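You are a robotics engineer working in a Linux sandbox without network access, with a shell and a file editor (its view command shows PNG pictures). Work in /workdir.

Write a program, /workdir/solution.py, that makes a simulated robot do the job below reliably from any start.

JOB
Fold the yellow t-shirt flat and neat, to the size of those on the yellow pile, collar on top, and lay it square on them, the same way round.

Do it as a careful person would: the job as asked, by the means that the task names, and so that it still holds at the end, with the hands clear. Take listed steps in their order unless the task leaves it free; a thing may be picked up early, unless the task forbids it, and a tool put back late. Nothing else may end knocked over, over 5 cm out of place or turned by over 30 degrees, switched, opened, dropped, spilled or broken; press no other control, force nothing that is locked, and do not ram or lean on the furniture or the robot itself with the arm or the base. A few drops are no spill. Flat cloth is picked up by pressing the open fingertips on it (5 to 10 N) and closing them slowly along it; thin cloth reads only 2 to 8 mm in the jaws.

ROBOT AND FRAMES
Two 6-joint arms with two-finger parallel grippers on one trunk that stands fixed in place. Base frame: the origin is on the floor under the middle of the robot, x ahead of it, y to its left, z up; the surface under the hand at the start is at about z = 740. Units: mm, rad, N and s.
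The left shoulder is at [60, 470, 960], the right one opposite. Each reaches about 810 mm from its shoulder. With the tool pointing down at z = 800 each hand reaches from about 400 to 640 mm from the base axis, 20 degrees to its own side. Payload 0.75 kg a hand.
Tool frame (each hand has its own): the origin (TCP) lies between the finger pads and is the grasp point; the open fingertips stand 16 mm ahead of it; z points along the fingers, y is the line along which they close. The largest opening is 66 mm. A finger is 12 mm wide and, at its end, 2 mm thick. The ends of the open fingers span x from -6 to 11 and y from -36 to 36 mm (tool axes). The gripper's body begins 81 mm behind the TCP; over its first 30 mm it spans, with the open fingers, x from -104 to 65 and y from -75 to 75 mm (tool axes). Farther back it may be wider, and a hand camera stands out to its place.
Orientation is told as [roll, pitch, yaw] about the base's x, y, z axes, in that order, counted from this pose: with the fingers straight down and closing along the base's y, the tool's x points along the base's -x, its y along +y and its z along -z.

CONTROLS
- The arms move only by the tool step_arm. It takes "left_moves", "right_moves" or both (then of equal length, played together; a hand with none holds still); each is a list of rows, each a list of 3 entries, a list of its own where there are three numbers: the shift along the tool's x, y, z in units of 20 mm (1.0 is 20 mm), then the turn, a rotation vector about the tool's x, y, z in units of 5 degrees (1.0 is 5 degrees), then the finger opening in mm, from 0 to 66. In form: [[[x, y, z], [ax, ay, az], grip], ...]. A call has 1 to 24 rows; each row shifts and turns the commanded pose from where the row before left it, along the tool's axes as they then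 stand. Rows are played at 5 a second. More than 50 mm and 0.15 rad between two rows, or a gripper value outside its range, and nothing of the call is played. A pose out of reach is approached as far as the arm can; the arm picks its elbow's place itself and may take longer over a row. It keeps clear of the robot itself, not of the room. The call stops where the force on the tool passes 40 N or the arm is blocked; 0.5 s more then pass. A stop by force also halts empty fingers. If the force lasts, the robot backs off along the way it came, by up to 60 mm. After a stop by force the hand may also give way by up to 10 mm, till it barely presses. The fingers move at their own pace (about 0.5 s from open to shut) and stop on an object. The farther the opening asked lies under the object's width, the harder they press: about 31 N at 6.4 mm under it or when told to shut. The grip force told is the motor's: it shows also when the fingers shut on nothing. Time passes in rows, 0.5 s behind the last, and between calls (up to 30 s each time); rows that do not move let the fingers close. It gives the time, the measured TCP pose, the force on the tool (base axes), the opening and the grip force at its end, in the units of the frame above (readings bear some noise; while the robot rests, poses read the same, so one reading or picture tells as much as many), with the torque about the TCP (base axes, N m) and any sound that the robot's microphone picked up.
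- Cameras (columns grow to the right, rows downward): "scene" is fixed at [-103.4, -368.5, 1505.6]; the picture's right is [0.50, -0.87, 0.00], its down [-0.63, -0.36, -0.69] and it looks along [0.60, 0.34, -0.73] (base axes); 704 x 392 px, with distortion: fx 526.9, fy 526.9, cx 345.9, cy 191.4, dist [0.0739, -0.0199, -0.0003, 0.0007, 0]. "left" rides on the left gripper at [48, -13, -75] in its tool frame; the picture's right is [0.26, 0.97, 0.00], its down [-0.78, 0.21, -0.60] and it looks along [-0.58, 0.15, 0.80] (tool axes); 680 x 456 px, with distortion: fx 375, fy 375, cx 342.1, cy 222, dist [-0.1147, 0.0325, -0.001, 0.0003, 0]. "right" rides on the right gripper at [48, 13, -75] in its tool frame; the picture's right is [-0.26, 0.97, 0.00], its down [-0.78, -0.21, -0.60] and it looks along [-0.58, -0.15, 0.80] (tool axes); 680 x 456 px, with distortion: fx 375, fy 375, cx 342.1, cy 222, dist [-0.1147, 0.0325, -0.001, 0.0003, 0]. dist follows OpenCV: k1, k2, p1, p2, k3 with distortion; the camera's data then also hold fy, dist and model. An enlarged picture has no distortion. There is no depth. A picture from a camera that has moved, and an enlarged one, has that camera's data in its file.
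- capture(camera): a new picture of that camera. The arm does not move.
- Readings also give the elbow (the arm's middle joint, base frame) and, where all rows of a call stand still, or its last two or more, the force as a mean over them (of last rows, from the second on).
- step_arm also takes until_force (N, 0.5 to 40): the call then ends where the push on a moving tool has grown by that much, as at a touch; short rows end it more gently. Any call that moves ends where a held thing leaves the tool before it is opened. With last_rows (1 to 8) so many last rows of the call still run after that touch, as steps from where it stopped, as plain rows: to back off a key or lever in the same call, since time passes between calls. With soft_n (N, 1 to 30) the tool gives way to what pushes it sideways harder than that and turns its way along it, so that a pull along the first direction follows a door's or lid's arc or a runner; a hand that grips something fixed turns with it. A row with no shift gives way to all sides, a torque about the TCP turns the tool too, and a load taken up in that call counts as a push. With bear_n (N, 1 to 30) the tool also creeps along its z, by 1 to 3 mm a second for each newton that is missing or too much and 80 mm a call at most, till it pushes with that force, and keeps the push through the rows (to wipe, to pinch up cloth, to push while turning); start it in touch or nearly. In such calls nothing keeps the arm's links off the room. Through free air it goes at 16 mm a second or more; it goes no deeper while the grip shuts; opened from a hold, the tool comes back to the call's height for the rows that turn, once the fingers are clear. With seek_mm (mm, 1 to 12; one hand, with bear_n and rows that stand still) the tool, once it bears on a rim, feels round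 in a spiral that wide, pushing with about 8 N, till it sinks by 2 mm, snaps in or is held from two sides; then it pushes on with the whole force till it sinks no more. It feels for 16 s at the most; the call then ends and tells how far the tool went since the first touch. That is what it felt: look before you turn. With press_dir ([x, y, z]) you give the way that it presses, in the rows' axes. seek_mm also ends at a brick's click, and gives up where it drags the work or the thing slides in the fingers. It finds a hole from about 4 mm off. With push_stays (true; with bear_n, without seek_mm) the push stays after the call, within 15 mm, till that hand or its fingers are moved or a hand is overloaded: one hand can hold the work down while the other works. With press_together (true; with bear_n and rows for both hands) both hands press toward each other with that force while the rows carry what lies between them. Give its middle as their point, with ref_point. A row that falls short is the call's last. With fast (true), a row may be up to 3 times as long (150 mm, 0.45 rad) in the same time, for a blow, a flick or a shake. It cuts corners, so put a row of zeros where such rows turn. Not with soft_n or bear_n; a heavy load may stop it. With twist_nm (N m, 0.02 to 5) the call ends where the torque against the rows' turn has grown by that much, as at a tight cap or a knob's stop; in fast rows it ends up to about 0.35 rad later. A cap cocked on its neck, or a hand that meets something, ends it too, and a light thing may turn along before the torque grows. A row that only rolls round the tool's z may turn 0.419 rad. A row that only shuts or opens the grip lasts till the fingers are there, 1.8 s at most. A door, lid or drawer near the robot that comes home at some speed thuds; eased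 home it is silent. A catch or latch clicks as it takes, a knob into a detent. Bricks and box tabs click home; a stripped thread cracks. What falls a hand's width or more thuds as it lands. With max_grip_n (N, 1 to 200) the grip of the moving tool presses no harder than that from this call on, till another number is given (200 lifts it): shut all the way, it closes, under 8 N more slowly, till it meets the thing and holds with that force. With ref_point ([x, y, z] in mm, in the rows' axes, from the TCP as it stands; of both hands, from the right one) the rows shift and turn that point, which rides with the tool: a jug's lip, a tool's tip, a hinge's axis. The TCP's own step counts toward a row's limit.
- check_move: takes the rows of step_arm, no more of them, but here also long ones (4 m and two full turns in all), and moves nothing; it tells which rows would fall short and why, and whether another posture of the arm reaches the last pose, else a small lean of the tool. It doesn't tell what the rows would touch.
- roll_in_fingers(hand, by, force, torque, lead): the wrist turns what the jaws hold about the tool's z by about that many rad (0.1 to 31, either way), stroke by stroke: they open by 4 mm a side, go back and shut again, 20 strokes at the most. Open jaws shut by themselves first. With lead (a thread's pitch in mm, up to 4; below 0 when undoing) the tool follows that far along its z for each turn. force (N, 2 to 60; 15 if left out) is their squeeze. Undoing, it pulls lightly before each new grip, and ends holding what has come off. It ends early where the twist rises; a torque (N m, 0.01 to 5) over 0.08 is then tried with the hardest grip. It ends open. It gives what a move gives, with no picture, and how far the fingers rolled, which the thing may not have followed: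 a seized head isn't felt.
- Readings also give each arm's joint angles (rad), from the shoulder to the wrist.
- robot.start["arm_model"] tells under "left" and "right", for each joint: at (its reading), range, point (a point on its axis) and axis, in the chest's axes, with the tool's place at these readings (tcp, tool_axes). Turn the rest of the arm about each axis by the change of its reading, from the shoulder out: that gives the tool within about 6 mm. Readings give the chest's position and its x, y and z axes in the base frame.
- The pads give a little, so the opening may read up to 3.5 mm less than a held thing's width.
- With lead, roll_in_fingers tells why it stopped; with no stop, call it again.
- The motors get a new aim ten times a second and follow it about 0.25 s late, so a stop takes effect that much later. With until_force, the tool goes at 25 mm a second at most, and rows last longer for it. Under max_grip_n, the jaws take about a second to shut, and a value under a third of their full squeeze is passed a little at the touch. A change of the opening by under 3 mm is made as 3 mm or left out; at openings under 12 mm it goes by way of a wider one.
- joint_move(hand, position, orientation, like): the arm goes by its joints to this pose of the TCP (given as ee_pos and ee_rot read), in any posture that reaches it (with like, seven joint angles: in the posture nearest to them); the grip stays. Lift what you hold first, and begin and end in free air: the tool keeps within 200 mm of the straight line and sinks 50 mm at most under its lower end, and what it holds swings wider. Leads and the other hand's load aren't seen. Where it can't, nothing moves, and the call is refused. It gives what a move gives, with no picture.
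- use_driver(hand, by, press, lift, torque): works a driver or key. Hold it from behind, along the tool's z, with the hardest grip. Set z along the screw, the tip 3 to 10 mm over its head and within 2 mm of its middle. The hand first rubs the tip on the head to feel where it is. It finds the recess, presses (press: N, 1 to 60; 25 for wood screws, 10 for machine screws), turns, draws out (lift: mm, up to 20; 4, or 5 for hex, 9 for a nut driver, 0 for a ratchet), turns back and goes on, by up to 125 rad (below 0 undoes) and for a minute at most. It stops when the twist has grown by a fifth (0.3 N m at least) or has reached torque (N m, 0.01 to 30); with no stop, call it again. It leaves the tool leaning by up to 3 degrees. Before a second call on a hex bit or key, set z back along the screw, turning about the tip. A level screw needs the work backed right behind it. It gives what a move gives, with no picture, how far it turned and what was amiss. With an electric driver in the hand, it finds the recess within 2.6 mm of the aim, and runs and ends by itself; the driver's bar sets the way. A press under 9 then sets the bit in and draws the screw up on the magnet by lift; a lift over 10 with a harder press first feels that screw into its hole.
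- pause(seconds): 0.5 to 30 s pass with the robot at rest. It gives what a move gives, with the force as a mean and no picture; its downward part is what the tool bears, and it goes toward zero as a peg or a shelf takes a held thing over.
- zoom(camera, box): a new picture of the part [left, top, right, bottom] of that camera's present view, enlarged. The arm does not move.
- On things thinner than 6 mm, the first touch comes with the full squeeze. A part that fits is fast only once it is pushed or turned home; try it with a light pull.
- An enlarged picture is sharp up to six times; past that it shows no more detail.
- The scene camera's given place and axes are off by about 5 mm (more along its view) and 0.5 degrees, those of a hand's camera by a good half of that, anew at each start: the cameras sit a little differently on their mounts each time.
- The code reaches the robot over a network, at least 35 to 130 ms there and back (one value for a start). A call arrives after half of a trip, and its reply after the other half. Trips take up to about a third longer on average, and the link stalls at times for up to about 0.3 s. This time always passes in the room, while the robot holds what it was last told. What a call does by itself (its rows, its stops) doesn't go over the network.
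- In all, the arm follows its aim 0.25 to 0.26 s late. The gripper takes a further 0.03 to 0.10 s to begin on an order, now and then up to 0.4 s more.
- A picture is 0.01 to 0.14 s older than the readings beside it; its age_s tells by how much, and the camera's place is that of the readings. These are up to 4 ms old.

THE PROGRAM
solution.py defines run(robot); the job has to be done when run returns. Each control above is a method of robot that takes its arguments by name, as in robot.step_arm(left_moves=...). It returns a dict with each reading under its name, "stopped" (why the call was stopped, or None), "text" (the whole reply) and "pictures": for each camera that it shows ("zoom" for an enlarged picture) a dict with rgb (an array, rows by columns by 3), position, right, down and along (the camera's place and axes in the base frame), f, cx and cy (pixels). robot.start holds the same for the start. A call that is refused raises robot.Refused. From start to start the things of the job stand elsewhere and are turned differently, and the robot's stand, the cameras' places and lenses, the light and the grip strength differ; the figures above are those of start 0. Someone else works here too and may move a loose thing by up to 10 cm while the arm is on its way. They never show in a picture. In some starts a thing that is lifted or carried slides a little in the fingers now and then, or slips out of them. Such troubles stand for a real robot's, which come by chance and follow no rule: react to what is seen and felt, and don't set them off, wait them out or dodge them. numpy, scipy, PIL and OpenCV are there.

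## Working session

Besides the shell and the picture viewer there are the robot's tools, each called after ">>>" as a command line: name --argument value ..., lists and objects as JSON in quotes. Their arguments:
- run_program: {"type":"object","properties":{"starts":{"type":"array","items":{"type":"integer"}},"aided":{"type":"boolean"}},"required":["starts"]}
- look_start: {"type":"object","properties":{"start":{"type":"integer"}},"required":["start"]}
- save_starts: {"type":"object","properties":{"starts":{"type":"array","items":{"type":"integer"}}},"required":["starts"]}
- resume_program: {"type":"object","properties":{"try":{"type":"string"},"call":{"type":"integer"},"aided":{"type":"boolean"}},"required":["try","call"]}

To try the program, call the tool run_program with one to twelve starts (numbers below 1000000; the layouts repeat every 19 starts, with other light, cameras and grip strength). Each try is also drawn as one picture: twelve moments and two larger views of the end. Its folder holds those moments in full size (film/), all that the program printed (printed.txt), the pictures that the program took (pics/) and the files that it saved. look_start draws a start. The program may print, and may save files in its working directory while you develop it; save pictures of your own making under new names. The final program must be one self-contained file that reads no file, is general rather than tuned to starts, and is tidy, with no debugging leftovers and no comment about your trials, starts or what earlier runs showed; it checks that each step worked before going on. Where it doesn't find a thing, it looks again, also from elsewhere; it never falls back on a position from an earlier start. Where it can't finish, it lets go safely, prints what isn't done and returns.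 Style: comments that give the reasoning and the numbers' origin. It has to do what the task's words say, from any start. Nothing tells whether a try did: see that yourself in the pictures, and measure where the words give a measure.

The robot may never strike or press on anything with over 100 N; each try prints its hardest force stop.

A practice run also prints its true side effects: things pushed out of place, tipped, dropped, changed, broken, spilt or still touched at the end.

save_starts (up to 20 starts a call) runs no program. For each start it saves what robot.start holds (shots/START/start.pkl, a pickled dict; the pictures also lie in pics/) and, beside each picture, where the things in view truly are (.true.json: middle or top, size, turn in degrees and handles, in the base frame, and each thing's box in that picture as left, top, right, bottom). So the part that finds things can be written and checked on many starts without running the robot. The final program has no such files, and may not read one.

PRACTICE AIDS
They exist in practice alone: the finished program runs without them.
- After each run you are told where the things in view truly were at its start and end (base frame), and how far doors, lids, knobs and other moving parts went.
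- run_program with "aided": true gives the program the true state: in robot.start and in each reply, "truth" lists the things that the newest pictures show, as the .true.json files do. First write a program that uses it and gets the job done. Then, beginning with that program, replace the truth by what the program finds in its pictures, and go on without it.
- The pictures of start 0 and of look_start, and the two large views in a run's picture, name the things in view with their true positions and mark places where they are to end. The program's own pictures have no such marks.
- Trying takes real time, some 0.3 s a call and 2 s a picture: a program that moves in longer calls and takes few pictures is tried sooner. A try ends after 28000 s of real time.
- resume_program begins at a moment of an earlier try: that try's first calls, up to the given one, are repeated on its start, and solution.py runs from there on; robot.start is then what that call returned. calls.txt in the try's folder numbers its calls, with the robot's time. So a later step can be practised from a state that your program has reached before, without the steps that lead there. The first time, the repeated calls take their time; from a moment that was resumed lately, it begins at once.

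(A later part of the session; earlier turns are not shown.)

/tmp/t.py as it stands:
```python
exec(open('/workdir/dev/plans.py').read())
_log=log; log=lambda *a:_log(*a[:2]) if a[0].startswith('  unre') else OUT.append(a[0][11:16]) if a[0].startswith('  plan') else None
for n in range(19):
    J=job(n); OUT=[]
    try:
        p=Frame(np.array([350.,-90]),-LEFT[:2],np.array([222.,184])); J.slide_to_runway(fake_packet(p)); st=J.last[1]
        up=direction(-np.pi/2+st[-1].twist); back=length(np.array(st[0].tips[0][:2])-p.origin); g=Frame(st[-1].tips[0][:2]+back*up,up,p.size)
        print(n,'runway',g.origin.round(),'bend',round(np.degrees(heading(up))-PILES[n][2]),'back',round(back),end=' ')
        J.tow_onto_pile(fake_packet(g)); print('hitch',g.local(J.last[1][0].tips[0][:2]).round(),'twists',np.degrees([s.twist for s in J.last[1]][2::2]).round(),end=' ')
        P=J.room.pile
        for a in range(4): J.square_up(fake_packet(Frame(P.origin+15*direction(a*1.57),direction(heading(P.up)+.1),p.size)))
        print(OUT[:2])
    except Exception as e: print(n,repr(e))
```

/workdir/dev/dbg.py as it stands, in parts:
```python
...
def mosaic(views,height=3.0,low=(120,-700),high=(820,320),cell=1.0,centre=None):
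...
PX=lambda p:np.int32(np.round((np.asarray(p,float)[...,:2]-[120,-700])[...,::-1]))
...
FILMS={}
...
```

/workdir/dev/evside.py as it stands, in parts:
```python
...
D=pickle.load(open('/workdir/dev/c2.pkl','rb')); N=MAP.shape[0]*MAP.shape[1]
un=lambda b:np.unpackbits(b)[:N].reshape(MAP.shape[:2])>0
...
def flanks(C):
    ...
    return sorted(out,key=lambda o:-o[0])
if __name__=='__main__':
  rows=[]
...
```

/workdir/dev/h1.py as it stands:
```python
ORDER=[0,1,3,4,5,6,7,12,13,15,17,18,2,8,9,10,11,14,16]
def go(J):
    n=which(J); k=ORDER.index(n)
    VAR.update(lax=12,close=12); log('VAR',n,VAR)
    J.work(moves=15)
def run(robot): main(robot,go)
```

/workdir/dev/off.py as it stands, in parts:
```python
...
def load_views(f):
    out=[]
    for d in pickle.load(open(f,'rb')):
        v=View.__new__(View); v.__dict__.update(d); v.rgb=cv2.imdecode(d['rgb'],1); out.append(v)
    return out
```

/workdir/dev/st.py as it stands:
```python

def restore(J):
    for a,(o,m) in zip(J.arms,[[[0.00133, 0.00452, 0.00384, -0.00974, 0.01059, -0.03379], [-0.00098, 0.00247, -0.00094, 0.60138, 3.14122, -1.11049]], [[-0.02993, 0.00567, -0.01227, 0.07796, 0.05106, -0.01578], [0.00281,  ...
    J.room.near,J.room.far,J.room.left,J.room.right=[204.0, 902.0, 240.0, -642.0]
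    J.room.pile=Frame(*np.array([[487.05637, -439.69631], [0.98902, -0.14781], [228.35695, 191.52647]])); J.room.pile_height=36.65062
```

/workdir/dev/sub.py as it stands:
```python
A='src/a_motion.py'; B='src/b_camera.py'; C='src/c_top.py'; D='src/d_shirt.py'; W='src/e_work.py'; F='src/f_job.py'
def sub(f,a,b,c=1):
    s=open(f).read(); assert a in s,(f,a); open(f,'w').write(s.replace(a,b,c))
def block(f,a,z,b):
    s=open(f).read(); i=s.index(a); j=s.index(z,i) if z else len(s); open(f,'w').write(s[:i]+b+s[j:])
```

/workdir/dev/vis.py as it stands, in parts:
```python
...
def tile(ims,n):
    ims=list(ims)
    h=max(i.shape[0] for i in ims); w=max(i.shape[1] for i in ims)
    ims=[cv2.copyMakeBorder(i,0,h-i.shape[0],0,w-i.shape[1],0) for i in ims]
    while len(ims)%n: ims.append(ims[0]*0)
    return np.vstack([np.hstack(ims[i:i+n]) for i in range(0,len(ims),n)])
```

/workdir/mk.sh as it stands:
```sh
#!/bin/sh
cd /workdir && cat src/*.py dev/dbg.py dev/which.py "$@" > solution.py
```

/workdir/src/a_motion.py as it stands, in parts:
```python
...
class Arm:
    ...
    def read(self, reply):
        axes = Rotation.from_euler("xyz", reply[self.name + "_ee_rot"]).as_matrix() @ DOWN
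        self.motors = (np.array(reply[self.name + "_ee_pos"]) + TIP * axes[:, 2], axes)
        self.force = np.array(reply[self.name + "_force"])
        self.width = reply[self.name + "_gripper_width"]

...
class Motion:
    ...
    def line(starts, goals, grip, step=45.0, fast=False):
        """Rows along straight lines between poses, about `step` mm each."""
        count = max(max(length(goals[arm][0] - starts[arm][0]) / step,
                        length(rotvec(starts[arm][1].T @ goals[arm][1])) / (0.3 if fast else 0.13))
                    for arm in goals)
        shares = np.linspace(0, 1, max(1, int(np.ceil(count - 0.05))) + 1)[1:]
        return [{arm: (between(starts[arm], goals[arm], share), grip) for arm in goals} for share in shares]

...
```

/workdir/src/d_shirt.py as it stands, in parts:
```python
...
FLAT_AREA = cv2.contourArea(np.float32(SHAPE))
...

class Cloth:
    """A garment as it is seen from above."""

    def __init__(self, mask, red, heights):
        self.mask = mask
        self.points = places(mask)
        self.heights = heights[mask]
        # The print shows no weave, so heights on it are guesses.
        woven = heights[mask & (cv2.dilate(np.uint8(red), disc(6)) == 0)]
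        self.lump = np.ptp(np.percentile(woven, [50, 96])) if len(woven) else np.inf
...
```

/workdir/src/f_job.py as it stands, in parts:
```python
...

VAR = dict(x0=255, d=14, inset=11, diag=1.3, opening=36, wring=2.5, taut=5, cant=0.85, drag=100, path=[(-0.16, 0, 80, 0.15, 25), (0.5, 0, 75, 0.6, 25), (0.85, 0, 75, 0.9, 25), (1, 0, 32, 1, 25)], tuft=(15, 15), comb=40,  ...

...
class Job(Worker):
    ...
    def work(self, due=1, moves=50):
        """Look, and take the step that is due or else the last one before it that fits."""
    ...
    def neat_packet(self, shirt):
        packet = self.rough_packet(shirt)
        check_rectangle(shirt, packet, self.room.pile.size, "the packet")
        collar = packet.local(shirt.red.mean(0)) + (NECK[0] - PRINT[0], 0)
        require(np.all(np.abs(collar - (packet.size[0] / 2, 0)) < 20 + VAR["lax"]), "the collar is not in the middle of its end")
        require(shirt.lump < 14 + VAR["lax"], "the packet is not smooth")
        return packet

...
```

```bash
cd /workdir && cat src/b_camera.py; cat dev/seq.py dev/pk.py dev/tops.py dev/off.py dev/lg.sh
```

```text
# ----------------------------------------------------------------- cameras

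class View:
    """A picture, with its lens and the place that it was taken from."""

    def __init__(self, picture, arm=None):
        self.rgb = np.ascontiguousarray(picture["rgb"], np.uint8)
        self.lens = np.array([[picture["f"], 0, picture["cx"]],
                              [0, picture.get("fy", picture["f"]), picture["cy"]], [0, 0, 1]])
        self.dist = np.array(picture.get("dist", np.zeros(5)), float)
        self.position = np.array(picture["position"], float)
        self.axes = np.column_stack([picture["right"], picture["down"], picture["along"]])
        self.arm = arm
        if arm:
            tip, axes = arm.motors
            self.angles = arm.angles(arm.motors)
            self.on_tool = (axes.T @ (self.position - tip), axes.T @ self.axes)
            self.correct()

    def correct(self):
        """Place a hand camera by its arm's present calibration."""
        arm = self.arm
        tip, axes = arm.pose(self.angles + arm.offset)
        self.position = tip + axes @ (self.on_tool[0] + arm.mount[3:])
        self.axes = axes @ turn(arm.mount[:3]) @ self.on_tool[1]

    def pixels(self, points):
        local = ((points - self.position) @ self.axes).astype(np.float32)
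        depth = np.maximum(local[..., 2], 1)
        x, y = np.clip(local[..., 0] / depth, -3, 3), np.clip(local[..., 1] / depth, -3, 3)
        k1, k2, p1, p2, k3 = self.dist.tolist()
        r2 = x * x + y * y
        gain = 1 + r2 * (k1 + r2 * (k2 + r2 * k3))
        bent = np.stack([x * gain + 2 * p1 * x * y + p2 * (r2 + 2 * x * x),
                         y * gain + 2 * p2 * x * y + p1 * (r2 + 2 * y * y)], -1)
        bent[r2 > 2] = 9   # far outside the picture the lens formula folds back
        return (bent * self.lens.diagonal()[:2] + self.lens[:2, 2]).astype(np.float32)

    def sample(self, image, points):
        """The values of an image of this view where a grid of points shows."""
        return cv2.remap(image, self.pixels(points), None, cv2.INTER_LINEAR)

    def shows_past(self, balls, radius):
        """A mask of the pixels whose rays miss all the balls."""
        rows, columns = np.indices(self.rgb.shape[:2])
        rays = unit(np.dstack([columns, rows, np.ones(rows.shape)]) @ np.linalg.inv(self.lens).T @ self.axes.T)
        offsets = balls - self.position
        return np.all(rays @ offsets.T < np.sqrt(np.maximum(length(offsets) ** 2 - radius ** 2, 0)), axis=-1)

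    def colours(self):
        """Masks of the yellow cloth, of its red print and of the bare table."""
        smooth = cv2.GaussianBlur(self.rgb, (0, 0), 0.8).astype(np.float32)
        _, sat, val = cv2.split(cv2.cvtColor(smooth, cv2.COLOR_RGB2HSV))
        # The table is the bright grey thing in view: it gives the white balance.
        grey = sat < max(0.3, np.percentile(sat, 5) + 0.01)
        white = np.median(smooth[grey & (val >= np.percentile(val[grey], 75))], axis=0)
        hue, sat, val = cv2.split(cv2.cvtColor(smooth / np.maximum(white, 1), cv2.COLOR_RGB2HSV))
        yellow = (hue > 39) & (hue < 66) & (sat > 0.42) & (val > 0.2)   # wood lies below hue 39
        red = ((hue < 22) | (hue > 345)) & (sat > 0.5) & (val > 0.35)
        return yellow, red, (sat < 0.25) & (val > 0.6)

    def weave(self):
        """The cloth's fine pattern at an even contrast, stacked on its mask."""
        yellow, red, _ = self.colours()
        mask = cv2.morphologyEx(np.float32(yellow | red), cv2.MORPH_CLOSE, np.ones((9, 9)))
        mask = cv2.erode(mask, np.ones((3, 3)))

        def blur(image, sigma):
            return cv2.GaussianBlur(image * mask, (0, 0), sigma) / (cv2.GaussianBlur(mask, (0, 0), sigma) + 1e-6)

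        light = np.log(np.float32(self.rgb[..., :2]).mean(2) + 5)
        detail = blur(light, 0.7) - blur(light, 2.5)
        return np.dstack([mask * detail / np.sqrt(blur(detail ** 2, 2.5) + 1e-6), mask])


def grid(low, high, cell, z):
    """Points of a level plane; rows run along x and columns along y."""
    x, y = np.meshgrid(np.arange(low[0], high[0], cell), np.arange(low[1], high[1], cell), indexing="ij")
    return np.stack([x, y, np.full(x.shape, z)], -1).astype(float)


def camera_pose(arm, eye, target, yaw):
    """The pose whose camera sees the target between the open fingers.

    The camera is at eye, or as much nearer to the shoulder as reach demands.
    """
    lens = np.array([48, -13 * arm.side, -75 - TIP])   # from the task's camera data
    sight = unit([-0.55, 0.15 * arm.side, 0.82])
    rough = tool_axes(yaw, -0.6)
    for retreat in range(0, 240, 10):
        place = eye + retreat * unit(arm.shoulder - eye)
        now, wanted = rough @ sight, unit(target - place)
        axes = about(unit(np.cross(now, wanted)), np.arccos(np.clip(now @ wanted, -1, 1))) @ rough
        if arm.allows(arm.angles((place - axes @ lens, axes)), 0.03):
            return place - axes @ lens, axes
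    return None


def cloth_features(view):
    """SIFT features of the cloth's weave and print, and the rays to them.

    They are found in a top view, which makes far-apart views look alike.
    """
    points = grid((150, -660), (720, 240), 1.0, TABLE_Z + 35)
    yellow, red, _ = view.colours()
    mask = cv2.morphologyEx(view.sample(np.uint8(yellow | red), points), cv2.MORPH_CLOSE, np.ones((15, 15)))
    sift = cv2.SIFT_create(1200, contrastThreshold=0.005)
    keys, descriptors = sift.detectAndCompute(view.sample(view.rgb, points)[..., 1],
                                              cv2.erode(mask, np.ones((7, 7))))
    places = points[0, 0] + np.array([(k.pt[1], k.pt[0], 0) for k in keys]).reshape(-1, 3)
    rays = (places - view.position) @ view.axes
    return places[:, :2], descriptors, rays / np.linalg.norm(rays, axis=1, keepdims=True)


def match_views(views):
    """Rows of (view i, view j, ray in i, ray in j) for features seen twice."""
    features = [cloth_features(view) for view in views]
    matches = []
    for (i, a), (j, b) in itertools.combinations(enumerate(features), 2):
        if min(len(a[0]), len(b[0])) < 10:
            continue
        pairs = np.array([(m.queryIdx, m.trainIdx) for m, second in cv2.BFMatcher().knnMatch(a[1], b[1], 2)
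                          if m.distance < 0.72 * second.distance])
        if len(pairs) < 8:
            continue
        _, agree = cv2.estimateAffine2D(a[0][pairs[:, 0]], b[0][pairs[:, 1]], ransacReprojThreshold=6)
        pairs = pairs[agree.ravel() > 0]
        if len(pairs) >= 8:
            matches += [(i, j, a[2][m], b[2][n]) for m, n in pairs[::1 + len(pairs) // 25]]
    return matches


def fit_offsets(arms, views):
    """Set the joint offsets so that rays to the same feature meet.

    Returns the share of features whose rays then meet within 1.5 pixels.
    """
    matches = match_views(views)
    if sum(views[i].arm is not views[j].arm for i, j, _, _ in matches) < 30:
        return 0.0
    first, second, rays1, rays2 = (np.array(column) for column in zip(*matches))
    # Expected sizes: the wrist bears the task's 2 to 6 degrees, the long links
    # only its "some millimetres"; a camera's mount is off 0.3 degrees and 3 mm.
    spread = np.r_[np.radians([1, 0.5, 0.5, 3, 3, 3, 0.25, 0.25, 0.25]), 2, 2, 2]

    def misses(x):
        for arm, values in zip(arms, x.reshape(2, -1) * spread):
            arm.offset, arm.mount = values[:6], values[6:]
        for view in views:
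            view.correct()
        eyes, axes = np.array([v.position for v in views]), np.array([v.axes for v in views])
        u = np.einsum("nij,nj->ni", axes[first], rays1)
        v = np.einsum("nij,nj->ni", axes[second], rays2)
        base = eyes[second] - eyes[first]
        scale = np.sqrt((np.cross(base, u) ** 2 + np.cross(base, v) ** 2).sum(1)) + 1e-6
        return views[0].lens[0, 0] * (np.cross(u, v) * base).sum(1) / scale

    def residuals(x, knee):
        r = misses(x)   # beyond the knee, false matches count less and less
        return np.r_[0.5 * r / (1 + (r / knee) ** 2) ** 0.3, x]

    x = np.zeros(2 * len(spread))
    for knee in (10, 1):
        x = least_squares(residuals, x, args=(knee,), max_nfev=12).x
    return np.mean(np.abs(misses(x)) < 1.5)


def calibration_poses(arm, target):
    """Views of the target that between them work every joint of the arm."""
    # The camera's place from the target (ahead, to the arm's side, up) and
    # the hand's yaw from the arm's own heading.
    stations = [(-20, 170, 300, 0), (80, 130, 260, 70), (0, 20, 330, 120), (-40, 60, 450, 95),
                (60, 30, 250, 10), (100, 200, 330, -60), (-50, 40, 260, -80), (30, 100, 480, -135)]
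    poses = []
    for ahead, aside, up, yaw in stations:
        eye = target + [ahead, aside * arm.side, up]
        eye[:2] = np.clip(eye[:2], (300, -330), (560, 250))   # clear of the trunk and the walls
        poses.append(camera_pose(arm, eye, target, heading(eye - arm.shoulder) + arm.side * np.radians(yaw)))
    return [pose for pose in poses if pose]
import sys,glob,re
for r in sorted(glob.glob('/workdir/runs/%s*'%sys.argv[1]),key=lambda r:(len(r),r)):
    t=open(r+'/log.txt').read()
    print(r.split('start')[-1].rjust(3),' '.join(a+(b[1:] if a in('side','ends') else '') for a,b in re.findall(r'LOOK \d+ (\w+) area (\S+)',t)[1:]))
    for pat in sys.argv[2:]:
        for l in t.split('\n'):
            if re.search(pat,l): print('      ',re.sub(r' +',' ',l)[:170])
import sys,glob,re,os; sys.path.insert(0,'/workdir/dev')
from vis import *
# pk.py 'runglob,...' tag cell cols : crops with their height maps
ims=[]; cell=int(sys.argv[3]); n=int(sys.argv[4]); mm=int(sys.argv[5]) if len(sys.argv)>5 else 290
for r in sum([sorted(glob.glob('/workdir/runs/%s*'%a),key=lambda r:(len(r),r)) for a in sys.argv[1].split(',')],[]):
    t=open(r+'/log.txt').read(); ms=list(re.finditer(r'LOOK (\d+) (%s) area.*middle \[ *(\S+) +([-\d.]+)'%sys.argv[2].replace('last',r'\w+'),t))
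    for m in ms[-1:] if sys.argv[2]=='last' else ms:
        k=int(m[1]); c=(319-float(m[4]),819-float(m[3]))
        for f in (glob.glob(f'{r}/top{k:02d}*')[0],f'{r}/rel{k:02d}.jpg'):
            ims.append(cv2.putText(cv2.resize(cv2.getRectSubPix(cv2.imread(f),(mm,mm),c),(cell,cell),interpolation=cv2.INTER_AREA),os.path.basename(r).replace('_start',':')+':%d'%k,(3,13),0,0.45,(0,0,255),1))
cv2.imwrite('/workdir/pics/a.jpg',tile(ims+[ims[0]*0]*(-len(ims)%n),n),[1,90])
import sys,glob,os; sys.path.insert(0,'/workdir/dev')
from vis import *
# usage: tops.py RUN [pattern] [cols] [width] [crop]
runs=sorted(glob.glob('/workdir/runs/%s*'%sys.argv[1]) if '_' not in sys.argv[1] else sum([glob.glob('/workdir/runs/'+a) for a in sys.argv[1].split(',')],[]),key=lambda r:(r.split('_')[0],len(r),r))
pat=sys.argv[2] if len(sys.argv)>2 else 'top*.jpg'
n=int(sys.argv[3]) if len(sys.argv)>3 else 0
W=int(sys.argv[4]) if len(sys.argv)>4 else 1800
crop=sys.argv[5] if len(sys.argv)>5 else 'w'
rows=[[f for p in pat.split(',') for f in sorted(glob.glob(r+'/'+p))] for r in runs]
cols=n or max(map(len,rows)); ims=[]
for r,fs in zip(runs,rows):
    for f in fs:
        m=cv2.imread(f)
        if m.shape[1]==1020: m={'w':m[20:680,40:700],'p':m[130:660,490:],'a':m}[crop]
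        s=(W//cols)/m.shape[1]; m=cv2.resize(m,None,fx=s,fy=s,interpolation=cv2.INTER_AREA)
        ims.append(cv2.putText(m,r.split('start')[-1]+':'+os.path.basename(f)[:-4].replace('top',''),(4,14),0,0.5,(0,0,255),1))
    if not n and ims: ims+=[ims[0]*0]*(cols-len(fs))
cv2.imwrite('/workdir/pics/a.jpg',tile(ims,cols),[1,90]); print(len(ims))
import sys,pickle,glob,os; sys.path.insert(0,'/workdir/dev')
exec(''.join(open(f).read() for f in sorted(glob.glob('/workdir/src/*.py'))+['/workdir/dev/dbg.py']))
from vis import tile
def log(*a):
    with np.printoptions(precision=1,suppress=True,legacy="1.25"): print(*a)
def load_views(f):
    out=[]
    for d in pickle.load(open(f,'rb')):
        v=View.__new__(View); v.__dict__.update(d); v.rgb=cv2.imdecode(d['rgb'],1); out.append(v)
    return out
#!/bin/sh
grep -vE "w 6[56]\S* \|.*w 6[56]" /workdir/runs/$1*/log.txt | sed "s/'corners.*top_z/top_z/; s/array//g; s/ real [0-9]*//; s/\.0\([],]\)/\1/g; s/  */ /g" | cut -c1-220
```

```bash
cd /workdir && python3 - <<'E'
exec(open('dev/sub.py').read())
sub(F,"taut=5, cant=0.85, drag=100, path=[(-0.16, 0, 80, 0.15, 25), (0.5, 0, 75, 0.6, 25), (0.85, 0, 75, 0.9, 25), (1, 0, 32, 1, 25)]","taut=4, cant=0.85, drag=94, path=[(-0.16,0,80,0.15,25),(0.3,-30,85,0.45,30),(0.8,-55,70,0.85,30),(0.97,15,42,1,20),(1,0,32,1,20)]")
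sub(F,"shirt.lump < 14","shirt.lump < 22")
E
sed -i 's/p=Frame(np.array(\[350.,-90\]),-LEFT\[:2\],np.array(\[222.,184\]))/p=Frame(np.array([515.,-5]),AHEAD[:2],np.array([224.,192]))/; s/up=direction(-np.pi\/2+st/up=direction(st/' /tmp/t.py && time python3 /tmp/t.py 2>&1 | cut -c1-200 | grep -v unreach
```

```text
0 runway [ 616. -222.] bend 0 back 0 hitch [-98. -83.] twists [-0. -0. -0. -0. -0. -0.] [' 1.10', ' 0.17']
1 runway [429. -93.] bend 0 back 0 hitch [ 72. -79.] twists [-0. -0. -0. -0. -0. -0.] [' 0.62', ' 0.07']
2 runway [ 624. -135.] bend 0 back 0 hitch [-99. -83.] twists [ 0.  0.  0.  0.  0. -0.] [' 1.30', ' 0.18']
3 runway [ 409. -148.] bend 0 back 0 hitch [ 72. -79.] twists [-0. -0. -0. -0. -0.  0.] [' 0.50', ' 0.09']
4 runway [ 513. -210.] bend 0 back 0 hitch [-99. -83.] twists [-0. -0. -0. -0. -0. -0.] [' 0.76', ' 0.21']
5 runway [370. -97.] bend 0 back 0 hitch [ 72. -79.] twists [-0. -0. -0. -0. -0. -0.] [' 0.49', ' 0.07']
6 runway [ 410. -141.] bend 0 back 0 hitch [ 73. -78.] twists [-0. -0. -1. -1. -1. -0.] [' 0.50', ' 0.08']
7 runway [ 339. -213.] bend 0 back 0 hitch [ 72. -79.] twists [-0. -0. -0. -0. -0. -0.] [' 0.63', ' 0.15']
8 runway [ 662. -331.] bend 15 back 0 hitch [-100.  -84.] twists [  1.   2.   1.  -2.  -6. -12.] [' 1.19', ' 0.16']
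9 runway [ 583. -123.] bend 0 back 0 hitch [-100.  -83.] twists [-0.  0.  0.  0.  0.  0.] [' 1.30', ' 0.17']
10 runway [ 575. -249.] bend 0 back 0 hitch [-99. -84.] twists [-0. -0. -0. -0. -0. -0.] [' 0.76', ' 0.25']
11 runway [ 564. -279.] bend 0 back 0 hitch [-99. -82.] twists [0. 0. 0. 0. 0. 0.] [' 0.82', ' 0.26']
12 runway [ 457. -120.] bend 0 back 0 hitch [-99. -83.] twists [-0. -0. -0.  0.  0.  0.] [' 0.70', ' 0.26']
13 runway [ 368. -148.] bend 0 back 0 hitch [ 72. -79.] twists [-0. -0. -0. -0. -0. -0.] [' 0.58', ' 0.09']
14 runway [ 649. -216.] bend 0 back 0 hitch [-100.  -83.] twists [0. 0. 0. 0. 0. 0.] [' 1.76', ' 0.19']
15 runway [ 701. -219.] bend 25 back 0 hitch [-99. -83.] twists [  1.   3.   1.  -3. -10. -19.] [' 3.39', ' 0.21']
16 runway [ 653. -248.] bend 0 back 0 hitch [-99. -83.] twists [0. 0. 0. 0. 0. 0.] [' 2.27', ' 0.16']
17 runway [ 325. -179.] bend 0 back 0 hitch [ 72. -78.] twists [-0. -0. -0. -0. -0. -0.] [' 0.55', ' 0.10']
18 runway [605. -63.] bend 30 back 0 hitch [-99. -83.] twists [  2.   3.   1.  -4. -12. -23.] [' 2.73', ' 0.21']
real	0m19.859s
user	0m18.738s
sys	0m1.234s
```

```bash
cd /workdir && cat > dev/x1.py <<'E'
def go(J):
    VAR.update(lax=12,close=12); FILMS['tow_onto_pile']=3
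    J.work(due=5,moves=4)
E
./mk.sh dev/st.py dev/h1.py dev/x1.py; tail -3 runs/043_start17/calls.txt | cut -c1-100
```

```text
193 261.1 s capture
194 261.2 s capture
195 261.5 s capture
```

>>> resume_program --try "043_start17" --call 195 --aided true

```text
start 17: the program ran to its end; ended at 360 s after 104 calls; force stops 0; side effects: none; picture: runs/046_start17/film.png
truly, at the start (base frame, mm): yellow t-shirt middle [407.0, -105.0, 762.0], its own corners (two of the hem, then the upper outer ends) [[354.0, -121.0, 743.0], [412.0, -100.0, 742.0], [430.0, -172.0, 741.0], [382.0, 15.0, 742.0]], the middle of its top edge [458.0, -78.0, 742.0], 22% lying open; folded yellow t-shirt middle [495.0, -438.0, 771.0], turned -99.0 degrees; folded yellow t-shirt middle [492.0, -451.0, 750.0], turned -102.0 degrees
truly, at the end (base frame, mm): yellow t-shirt middle [487.0, -437.0, 794.0], its own corners (two of the hem, then the upper outer ends) [[590.0, -420.0, 791.0], [584.0, -487.0, 788.0], [528.0, -395.0, 796.0], [488.0, -454.0, 787.0]], the middle of its top edge [588.0, -464.0, 790.0], 27% lying open; folded yellow t-shirt middle [495.0, -438.0, 771.0], turned -99.0 degrees; folded yellow t-shirt middle [492.0, -451.0, 750.0], turned -102.0 degrees
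```

```bash
cd /workdir && dev/lg.sh 046 | grep -vE "^ #" | cut -c1-170; dev/lg.sh 046 | grep -E "^ #.* w [0-9]\.[0-9]$" | sed 's/| l at[^|]*//' | head -12; python3 dev/pk.py 046 '\w+' 300 6 330
```

```text
Room [204, 902, 240, -642]
LOOK 1 start area 0.28 print 0.97 H [12. 17.7 24.7 29.7 41.9] call 7 middle [513.9 -5.8]
TRUTH start {'centre': [510, -1, 754], top_z': 783, 'own_corners': [[603, 33, 749], [611, -26, 747], [546, 46, 756], [511, -17, 745]], 'lies_open': 0.26, 'neck': [616, -8
 RECT the packet [516.7 -6.2] 0.0 [218. 188.4] bulges [0.4 2.4 0.5] fill 0.93 lump 16.9 print [-143.5 -9.3]
PILE [ 487. -440.2] -8.0 [225.3 190. ] 37.1 truth ([495, -438, 771], -9.0)
 plan cost 0.55 cpu 0.2 [('r', 'off', 0, 'z0', ([0.5, 0. ]), 'z1', ([-0., -0.]))] to [[315, -183, 9]]
MOVE [('r', ([516.7, -6.2]), 90.0)]
 DID slide_to_runway
LOOK 2 slid area 0.29 print 1.01 H [12. 17.6 23.9 29.1 38.4] call 30 middle [ 302.4 -185.1]
TRUTH slid {'centre': [304, -180, 753], top_z': 782, 'own_corners': [[402, -161, 749], [400, -220, 747], [345, -140, 755], [303, -196, 745]], 'lies_open': 0.27, 'neck': [
 RECT the packet [ 305.4 -184.1] -9.0 [225. 197.] bulges [2.7 2.6 1.1] fill 0.91 lump 15.3 print [-151.5 -16.1]
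PILE [ 487. -439.2] -8.5 [224.7 189.9] 37.3 truth ([495, -438, 771], -9.0)
 plan cost 0.11 cpu 0.2 [('r', 'off', 0, 'z0', ([-0., -0.]), 'z1', ([ 0., -0.]))] to [[547, -529, 57]]
MOVE [('r', ([ 365.1, -273.9]), -99.0)]
 DID tow_onto_pile
LOOK 3 towed area 0.29 print 0.89 H [16. 22.1 28.1 31.7 41.8] call 79 middle [ 488. -449.6]
TRUTH towed {'centre': [490, -443, 795], top_z': 827, 'own_corners': [[591, -423, 791], [584, -490, 788], [532, -404, 796], [489, -456, 787]], 'lies_open': 0.26, 'neck': 
 pile truth ([495, -438, 771], -9.0)
 RECT the packet [ 490. -450.2] -11.0 [217.2 205. ] bulges [3.4 4.5 1.4] fill 0.89 lump 14.4 print [-142.9 -15.2]
 STACK off [ 4.6 -10.5] -2.4 corners 22.4
 plan cost 0.00 cpu 0.0 [('r', 'off', 0, 'z0', ([ 0., -0.]), 'z1', ([-0., 0.]))] to [[492, -364, 51]]
MOVE [('r', ([ 497.8, -375.6]), 174.0)]
 DID square_up
LOOK 4 squared area 0.29 print 0.95 H [13.1 20.1 24.3 28.8 35.6] call 104 middle [ 486. -442.4]
TRUTH squared {'centre': [487, -437, 794], top_z': 822, 'own_corners': [[590, -420, 791], [584, -487, 788], [528, -395, 796], [488, -454, 787]], 'lies_open': 0.27, 'neck'
 pile truth ([495, -438, 771], -9.0)
 RECT the packet [ 486.6 -441.3] -9.0 [214.9 204.9] bulges [3.6 3.3 1.7] fill 0.91 lump 12.5 print [-141.3 -11.7]
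 STACK off [-0. -2.2] -0.1 corners 9.9
 #43 rows 8 t 309.5 | r at [ 368 -270 746] err [ 8 9 11] F [-1 2 10] w 4.7
 #44 rows 2 t 310.5 | r at [ 364 -272 760] err [-1 1 -1] F [ 0 1 -6] w 4.7
 #45 rows 3 t 311.7 | r at [ 381 -293 797] err [-1 1 -2] F [ 0 0 -5] w 4.7
 #47 rows 3 t 313.0 | r at [ 398 -312 837] err [-1 2 -1] F [ 0 0 -6] w 4.7
 #49 rows 3 t 314.3 | r at [ 423 -342 855] err [0 3 3] F [-2 -2 -3] w 4.7
 #51 rows 3 t 315.6 | r at [ 448 -373 858] err [1 3 6] F [-6 -2 0] w 4.7
 #53 rows 3 t 316.8 | r at [ 471 -404 857] err [0 4 4] F [-6 -1 -1] w 4.7
 #55 rows 3 t 318.1 | r at [ 494 -435 857] err [1 5 5] F [-7 0 0] w 4.7
 #57 rows 3 t 319.4 | r at [ 514 -467 840] err [0 5 3] F [-6 0 0] w 4.7
 #59 rows 3 t 320.7 | r at [ 533 -497 816] err [-2 9 3] F [-6 0 2] w 4.7
 #61 rows 2 t 321.8 | r at [ 548 -521 800] err [1 8 2] F [-8 1 0] w 4.7
 #63 rows 1 t 322.7 | r at [ 548 -529 800] err [2 8 2] F [-6 1 1] w 4.7
```

View /workdir/pics/a.jpg

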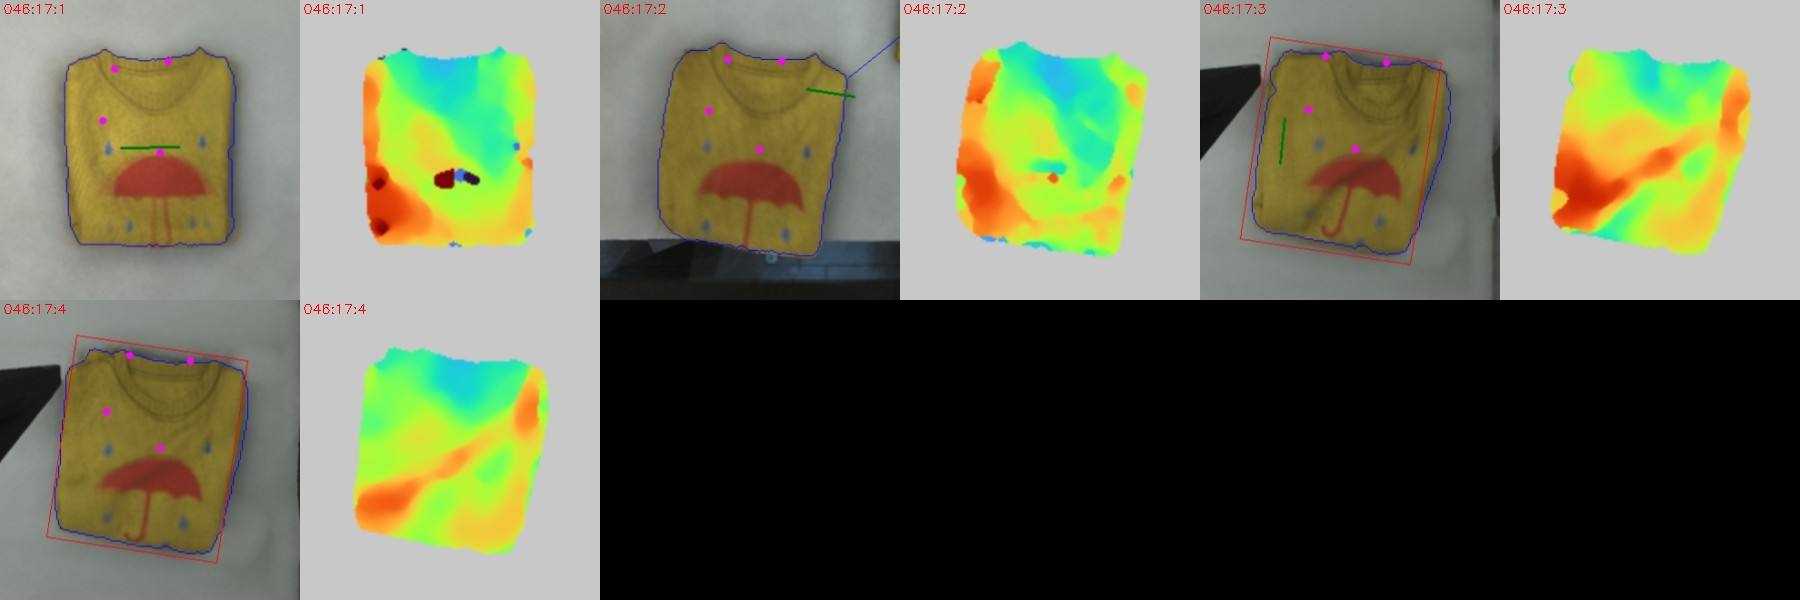

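```bash
cd /workdir && ls runs/046_start17/film/ | tail -5; python3 - <<'E'
import cv2
m=cv2.imread('/workdir/runs/046_start17/film.png'); print(m.shape)
h=m.shape[0]; cv2.imwrite('/workdir/pics/a.jpg',m[int(h*0.55):])
E
```

```text
07_318s.png
08_321s.png
09_322s.png
10_342s.png
11_360s.png
(1000, 1280, 3)
```

View /workdir/pics/a.jpg

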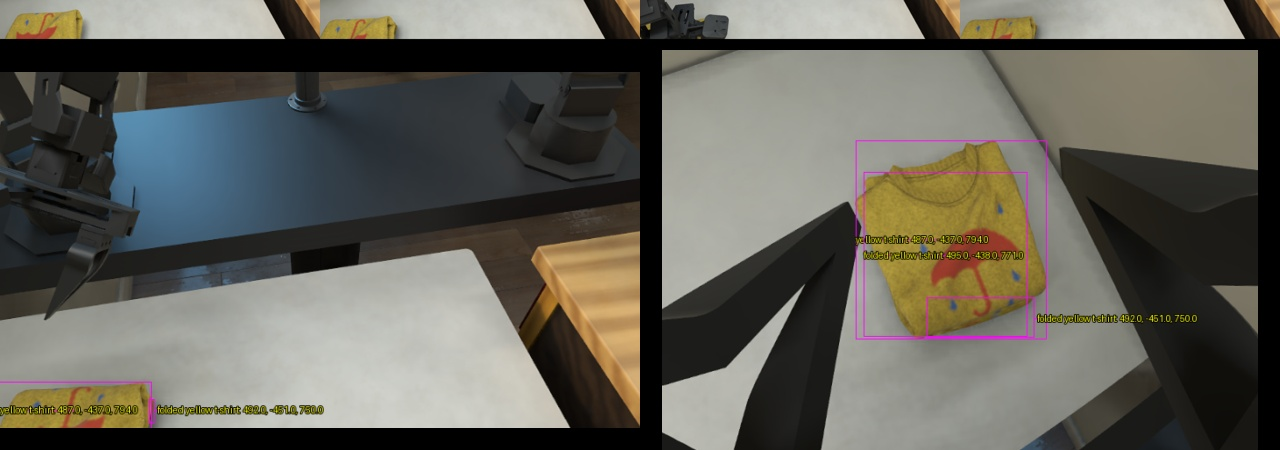

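```bash
cd /workdir && python3 dev/seq.py 036 | cut -c1-200; python3 dev/evside.py | cut -c1-1500
```

```text
  0 drag ends.62 side.96 first strip half slid towed squared
  1 drag ends.57 ends.88 side.86 drag ends.74 side.97 first strip half drag drag ends.39 ends.75
  3 drag ends.62 side.98 first drag ends.65 drag ends.68 ends.65 drag ends.59 ends.73 drag ends.73
  4 drag endsX ends.52 drag ends.58 drag ends.55 ends.91 first strip halfX halfX halfX drag
  5 drag ends.60 side.96 side.99 firstX firstX firstX side.98 firstX side.62 drag ends.62 side.94 side.99
  6 drag ends.62 side.98 side.99 first strip drag ends.60 drag ends.54 ends.91 drag ends.39 ends.40
  7 drag ends.59 ends.83 side.93 side.90 first drag ends.38 ends.65 drag ends.74 side.94 first strip
 12 drag endsX ends.60 side.93 side.04 first strip half slid slid towed squared
 13 drag ends.59 ends.91 side.88 drag ends.60 ends.76 drag ends.74 side.90 side.00 first strip half
 15 drag ends.62 side.99 first drag ends.40 ends.64 drag ends.72 side.80 side.86 drag ends.66 side.92
 17 drag ends.63 side.95 first strip half drag ends.43 ends.58 drag ends.52 ends.70 side.92 first
 18 drag ends.30 ends.62 drag ends.58 drag ends.56 ends.40 drag ends.36 ends.72 drag ends.48 ends.92
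drag 0.40[13:6/36 e189 a0.3] 0.38[18:5/36 e471 a0.5] 0.34[6:10/36 e298* a0.4] 0.31[1:13/36 e336 a0.4] 0.28[4:7/36 e183* a0.4] 0.27[7:8/36 e348 a0.4] 0.27[3:2/36 e165 a0.4] 0.26[5:2/36 e142 a0.5] 0.26[4:15/36 e285 a0.4] 0.25[15:2/36 e345 a0.4] 0.25[13:9/36 e65 a0.5] 0.14[17:8/36 e181* a0.3] 

ends 0.73+ 0.72+ 0.71+ 0.70[3:7/36 e39 a0.7] 0.67+ 0.66+ 0.66+ 0.64+ 0.61+ 0.61+ 0.57[13:4/36 e28 a0.9] 0.57+ 0.56+ 0.56+ 0.55[15:10/36 e35 a0.7] 0.54+ 0.54+ 0.53+ 0.53+ 0.53+ 0.52+ 0.52+ 0.52[6:9/36 e46 a0.6] 0.52+ 0.52[6:12/36 e40 a0.9] 0.50[3:13/36 e42 a0.7] 0.50[15:8/36 e91 a0.6] 0.49[1:7/36 e33* a0.7] 0.48+ 0.48+ 0.47[3:12/36 e32 a0.6] 0.45+ 0.44[7:10/36 e141 a0.6] 0.42[17:13/36 e48 a0.7] 0.41+ 0.41+ 0.39[3:10/36 e43 a0.6] 0.38[3:9/36 e41 a0.7] 0.35[18:11/36 e193 a0.7] 0.35[13:7/36 e241 a0.6] 0.34+ 0.34+ 0.31+ 0.29[6:11/36 e342* a0.5] 0.28+ 0.27+ 0.27[7:3/36 e354* a0.6] 0.21[18:4/36 e321* a0.6] 0.21[17:12/36 e182* a0.5] 0.00[18:12/36 e999* a0.7] 

side 0.84+ 0.84+ 0.84+ 0.84+ 0.83+ 0.83+ 0.82+ 0.81+ 0.79+ 0.79+ 0.77+ 0.77+ 0.74+ 0.73+ 0.71+ 0.69+ 0.63+ 0.59+ 0.58[13:5/36 e33 a0.9] 0.57+ 0.48+ 0.38[13:11/36 e50 a0.9] 0.35+ 0.28+ 0.26+ 

first 0.90+ 0.89+ 0.84+ 0.83+ 0.74+ 0.73+ 0.64+ 0.63+ 0.55+ 0.41[3:5/36 e309 a0.8] 0.35[7:7/36 e307 a0.8] 0.26[15:5/36 e259 a0.8] 
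```

```bash
cd /workdir && cat > /tmp/v.py <<'E'
exec(open('/workdir/dev/evside.py').read().split("if __name__")[0])
ims=[]
for k,d in D.items():
    if k[0]!='036' or d['tag']!='ends' or k[2]<4: continue
    m=un(d['mask']); C=Cloth(m,un(d['red']),np.zeros(m.shape))
    if C.area<0.5*FLAT_AREA: continue
    F=flanks(C); im=np.ascontiguousarray(mosaic(load_views(f'/workdir/runs/036_start{k[1]}/views{k[2]:02d}.pkl'))[...,::-1])
    for i,t in enumerate(d['truth']): cv2.circle(im,tuple(PX(t).tolist()),7,(255,0,0) if i<2 else (255,0,255),-1)
    if F: cv2.line(im,tuple(PX(F[0][1]).tolist()),tuple(PX(F[0][2]).tolist()),(0,150,0),2)
    im=cv2.resize(im[::-1,::-1][130:640,100:660],(280,255),interpolation=cv2.INTER_AREA)
    ims.append((k[1:],cv2.putText(im,'%d:%d %.2f'%(k[1],k[2],F[0][0] if F else 0),(3,14),0,0.5,(0,0,255),1)))
ims=[i for k,i in sorted(ims,key=lambda a:a[0])][:35]
cv2.imwrite('/workdir/pics/a.jpg',tile(ims+[ims[0]*0]*(-len(ims)%7),7),[1,90])
E
python3 /tmp/v.py
```

```text
(no output)
```

View /workdir/pics/a.jpg

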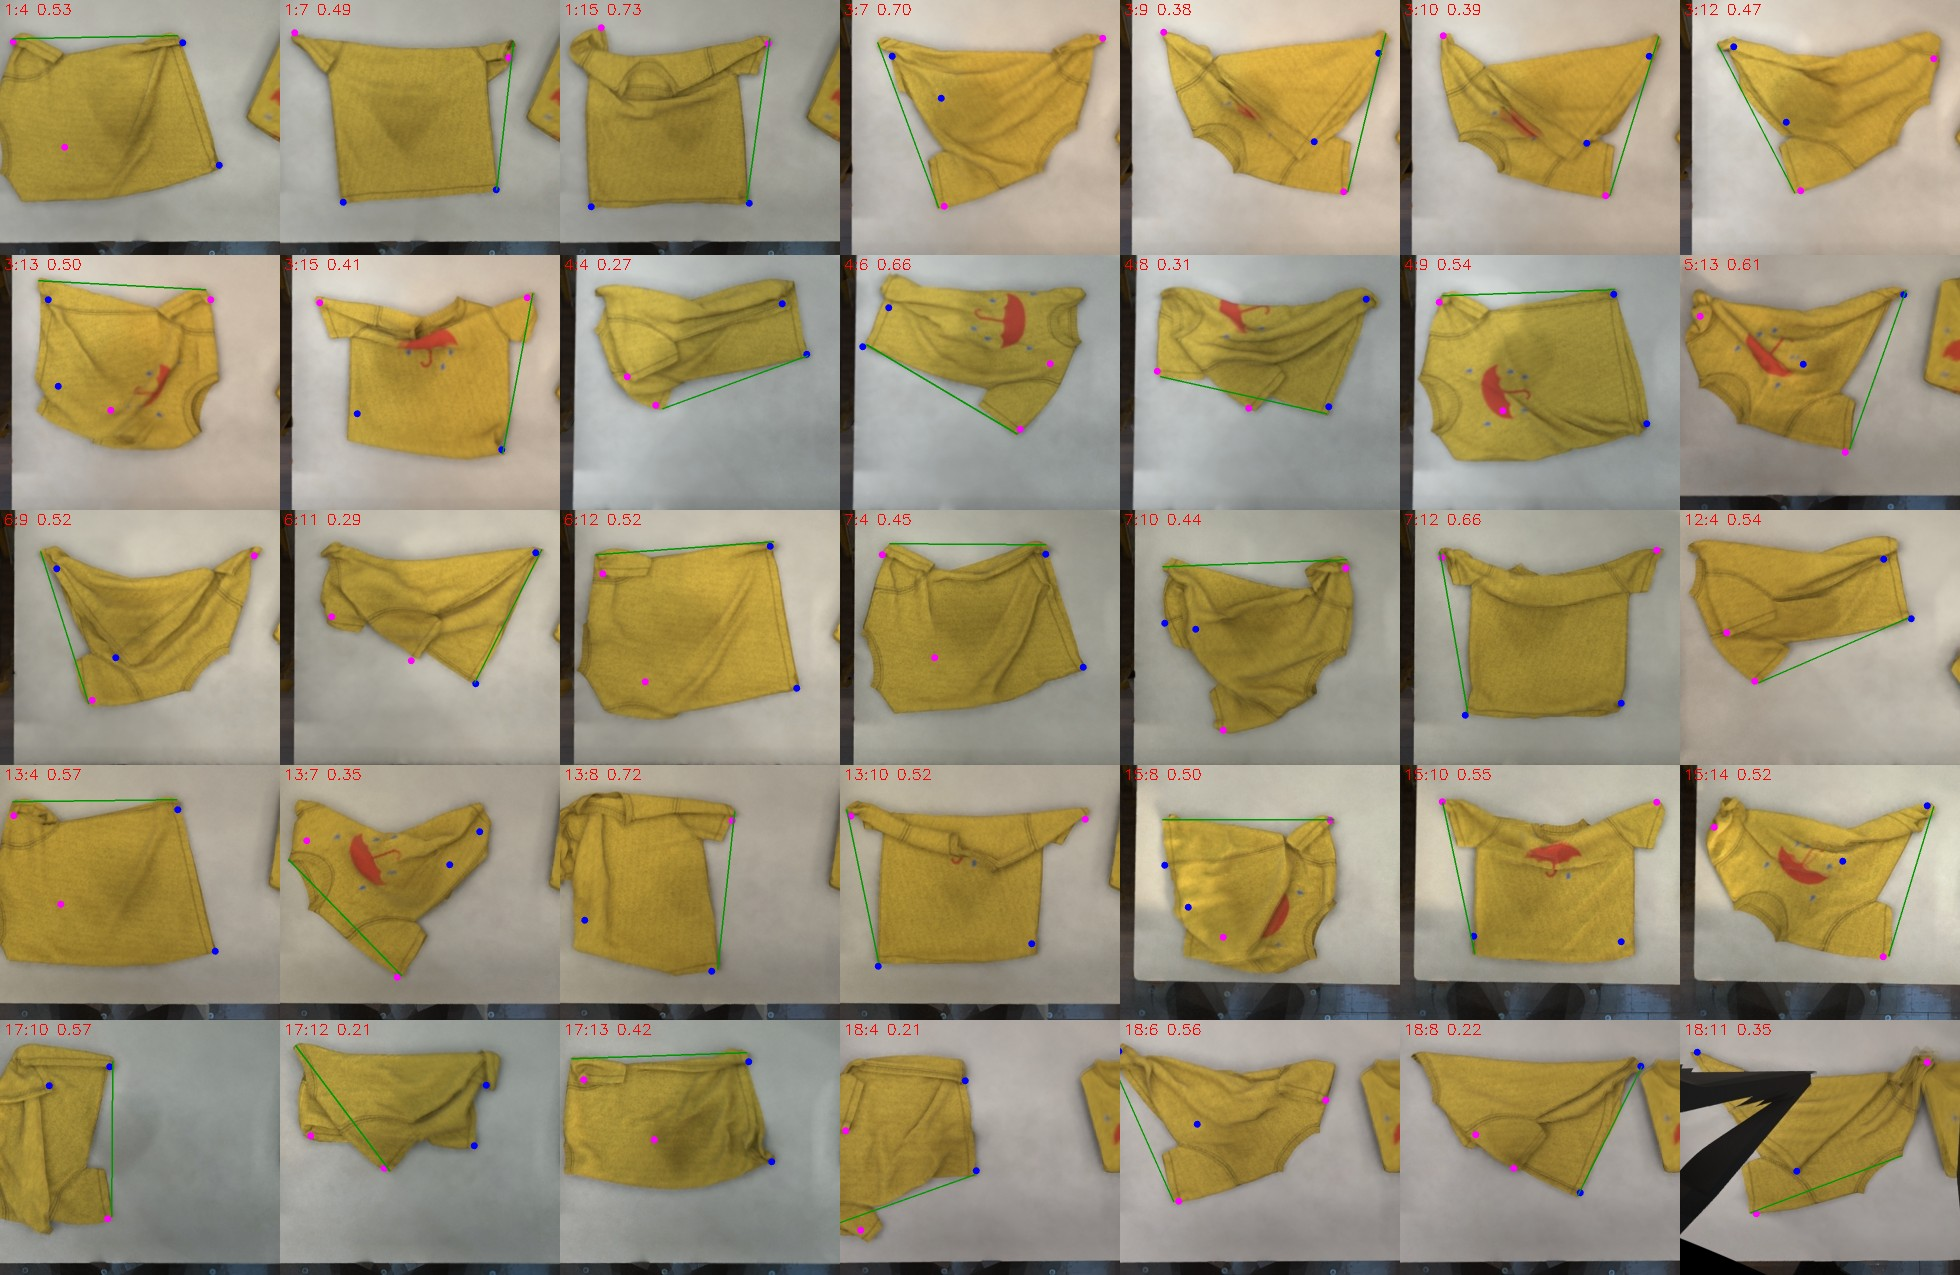

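```bash
cd /workdir && cp -r src old/src_046 && python3 - <<'E'
exec(open('dev/sub.py').read())
sub(D,'''class Cloth:
''','''def pinned(line, marks, spots):
    """A line of the flat shape, turned and stretched so that its two marks lie on two spots."""
    line, (a, b), (p, q) = (np.asarray(points, float) @ (1, 1j) for points in (line, marks, spots))
    line = p + (line - a) * (q - p) / (b - a)
    return np.stack([line.real, line.imag], -1)


class Cloth:
''') if False else None
E
grep -n "class Cloth" src/*.py; grep -n "the shirt$" src/*.py; python3 dev/tops.py 036 'top*_first.jpg' 6 1920
```

```text
src/d_shirt.py:22:class Cloth:
src/d_shirt.py:3:# --------------------------------------------------------------- the shirt
12
```

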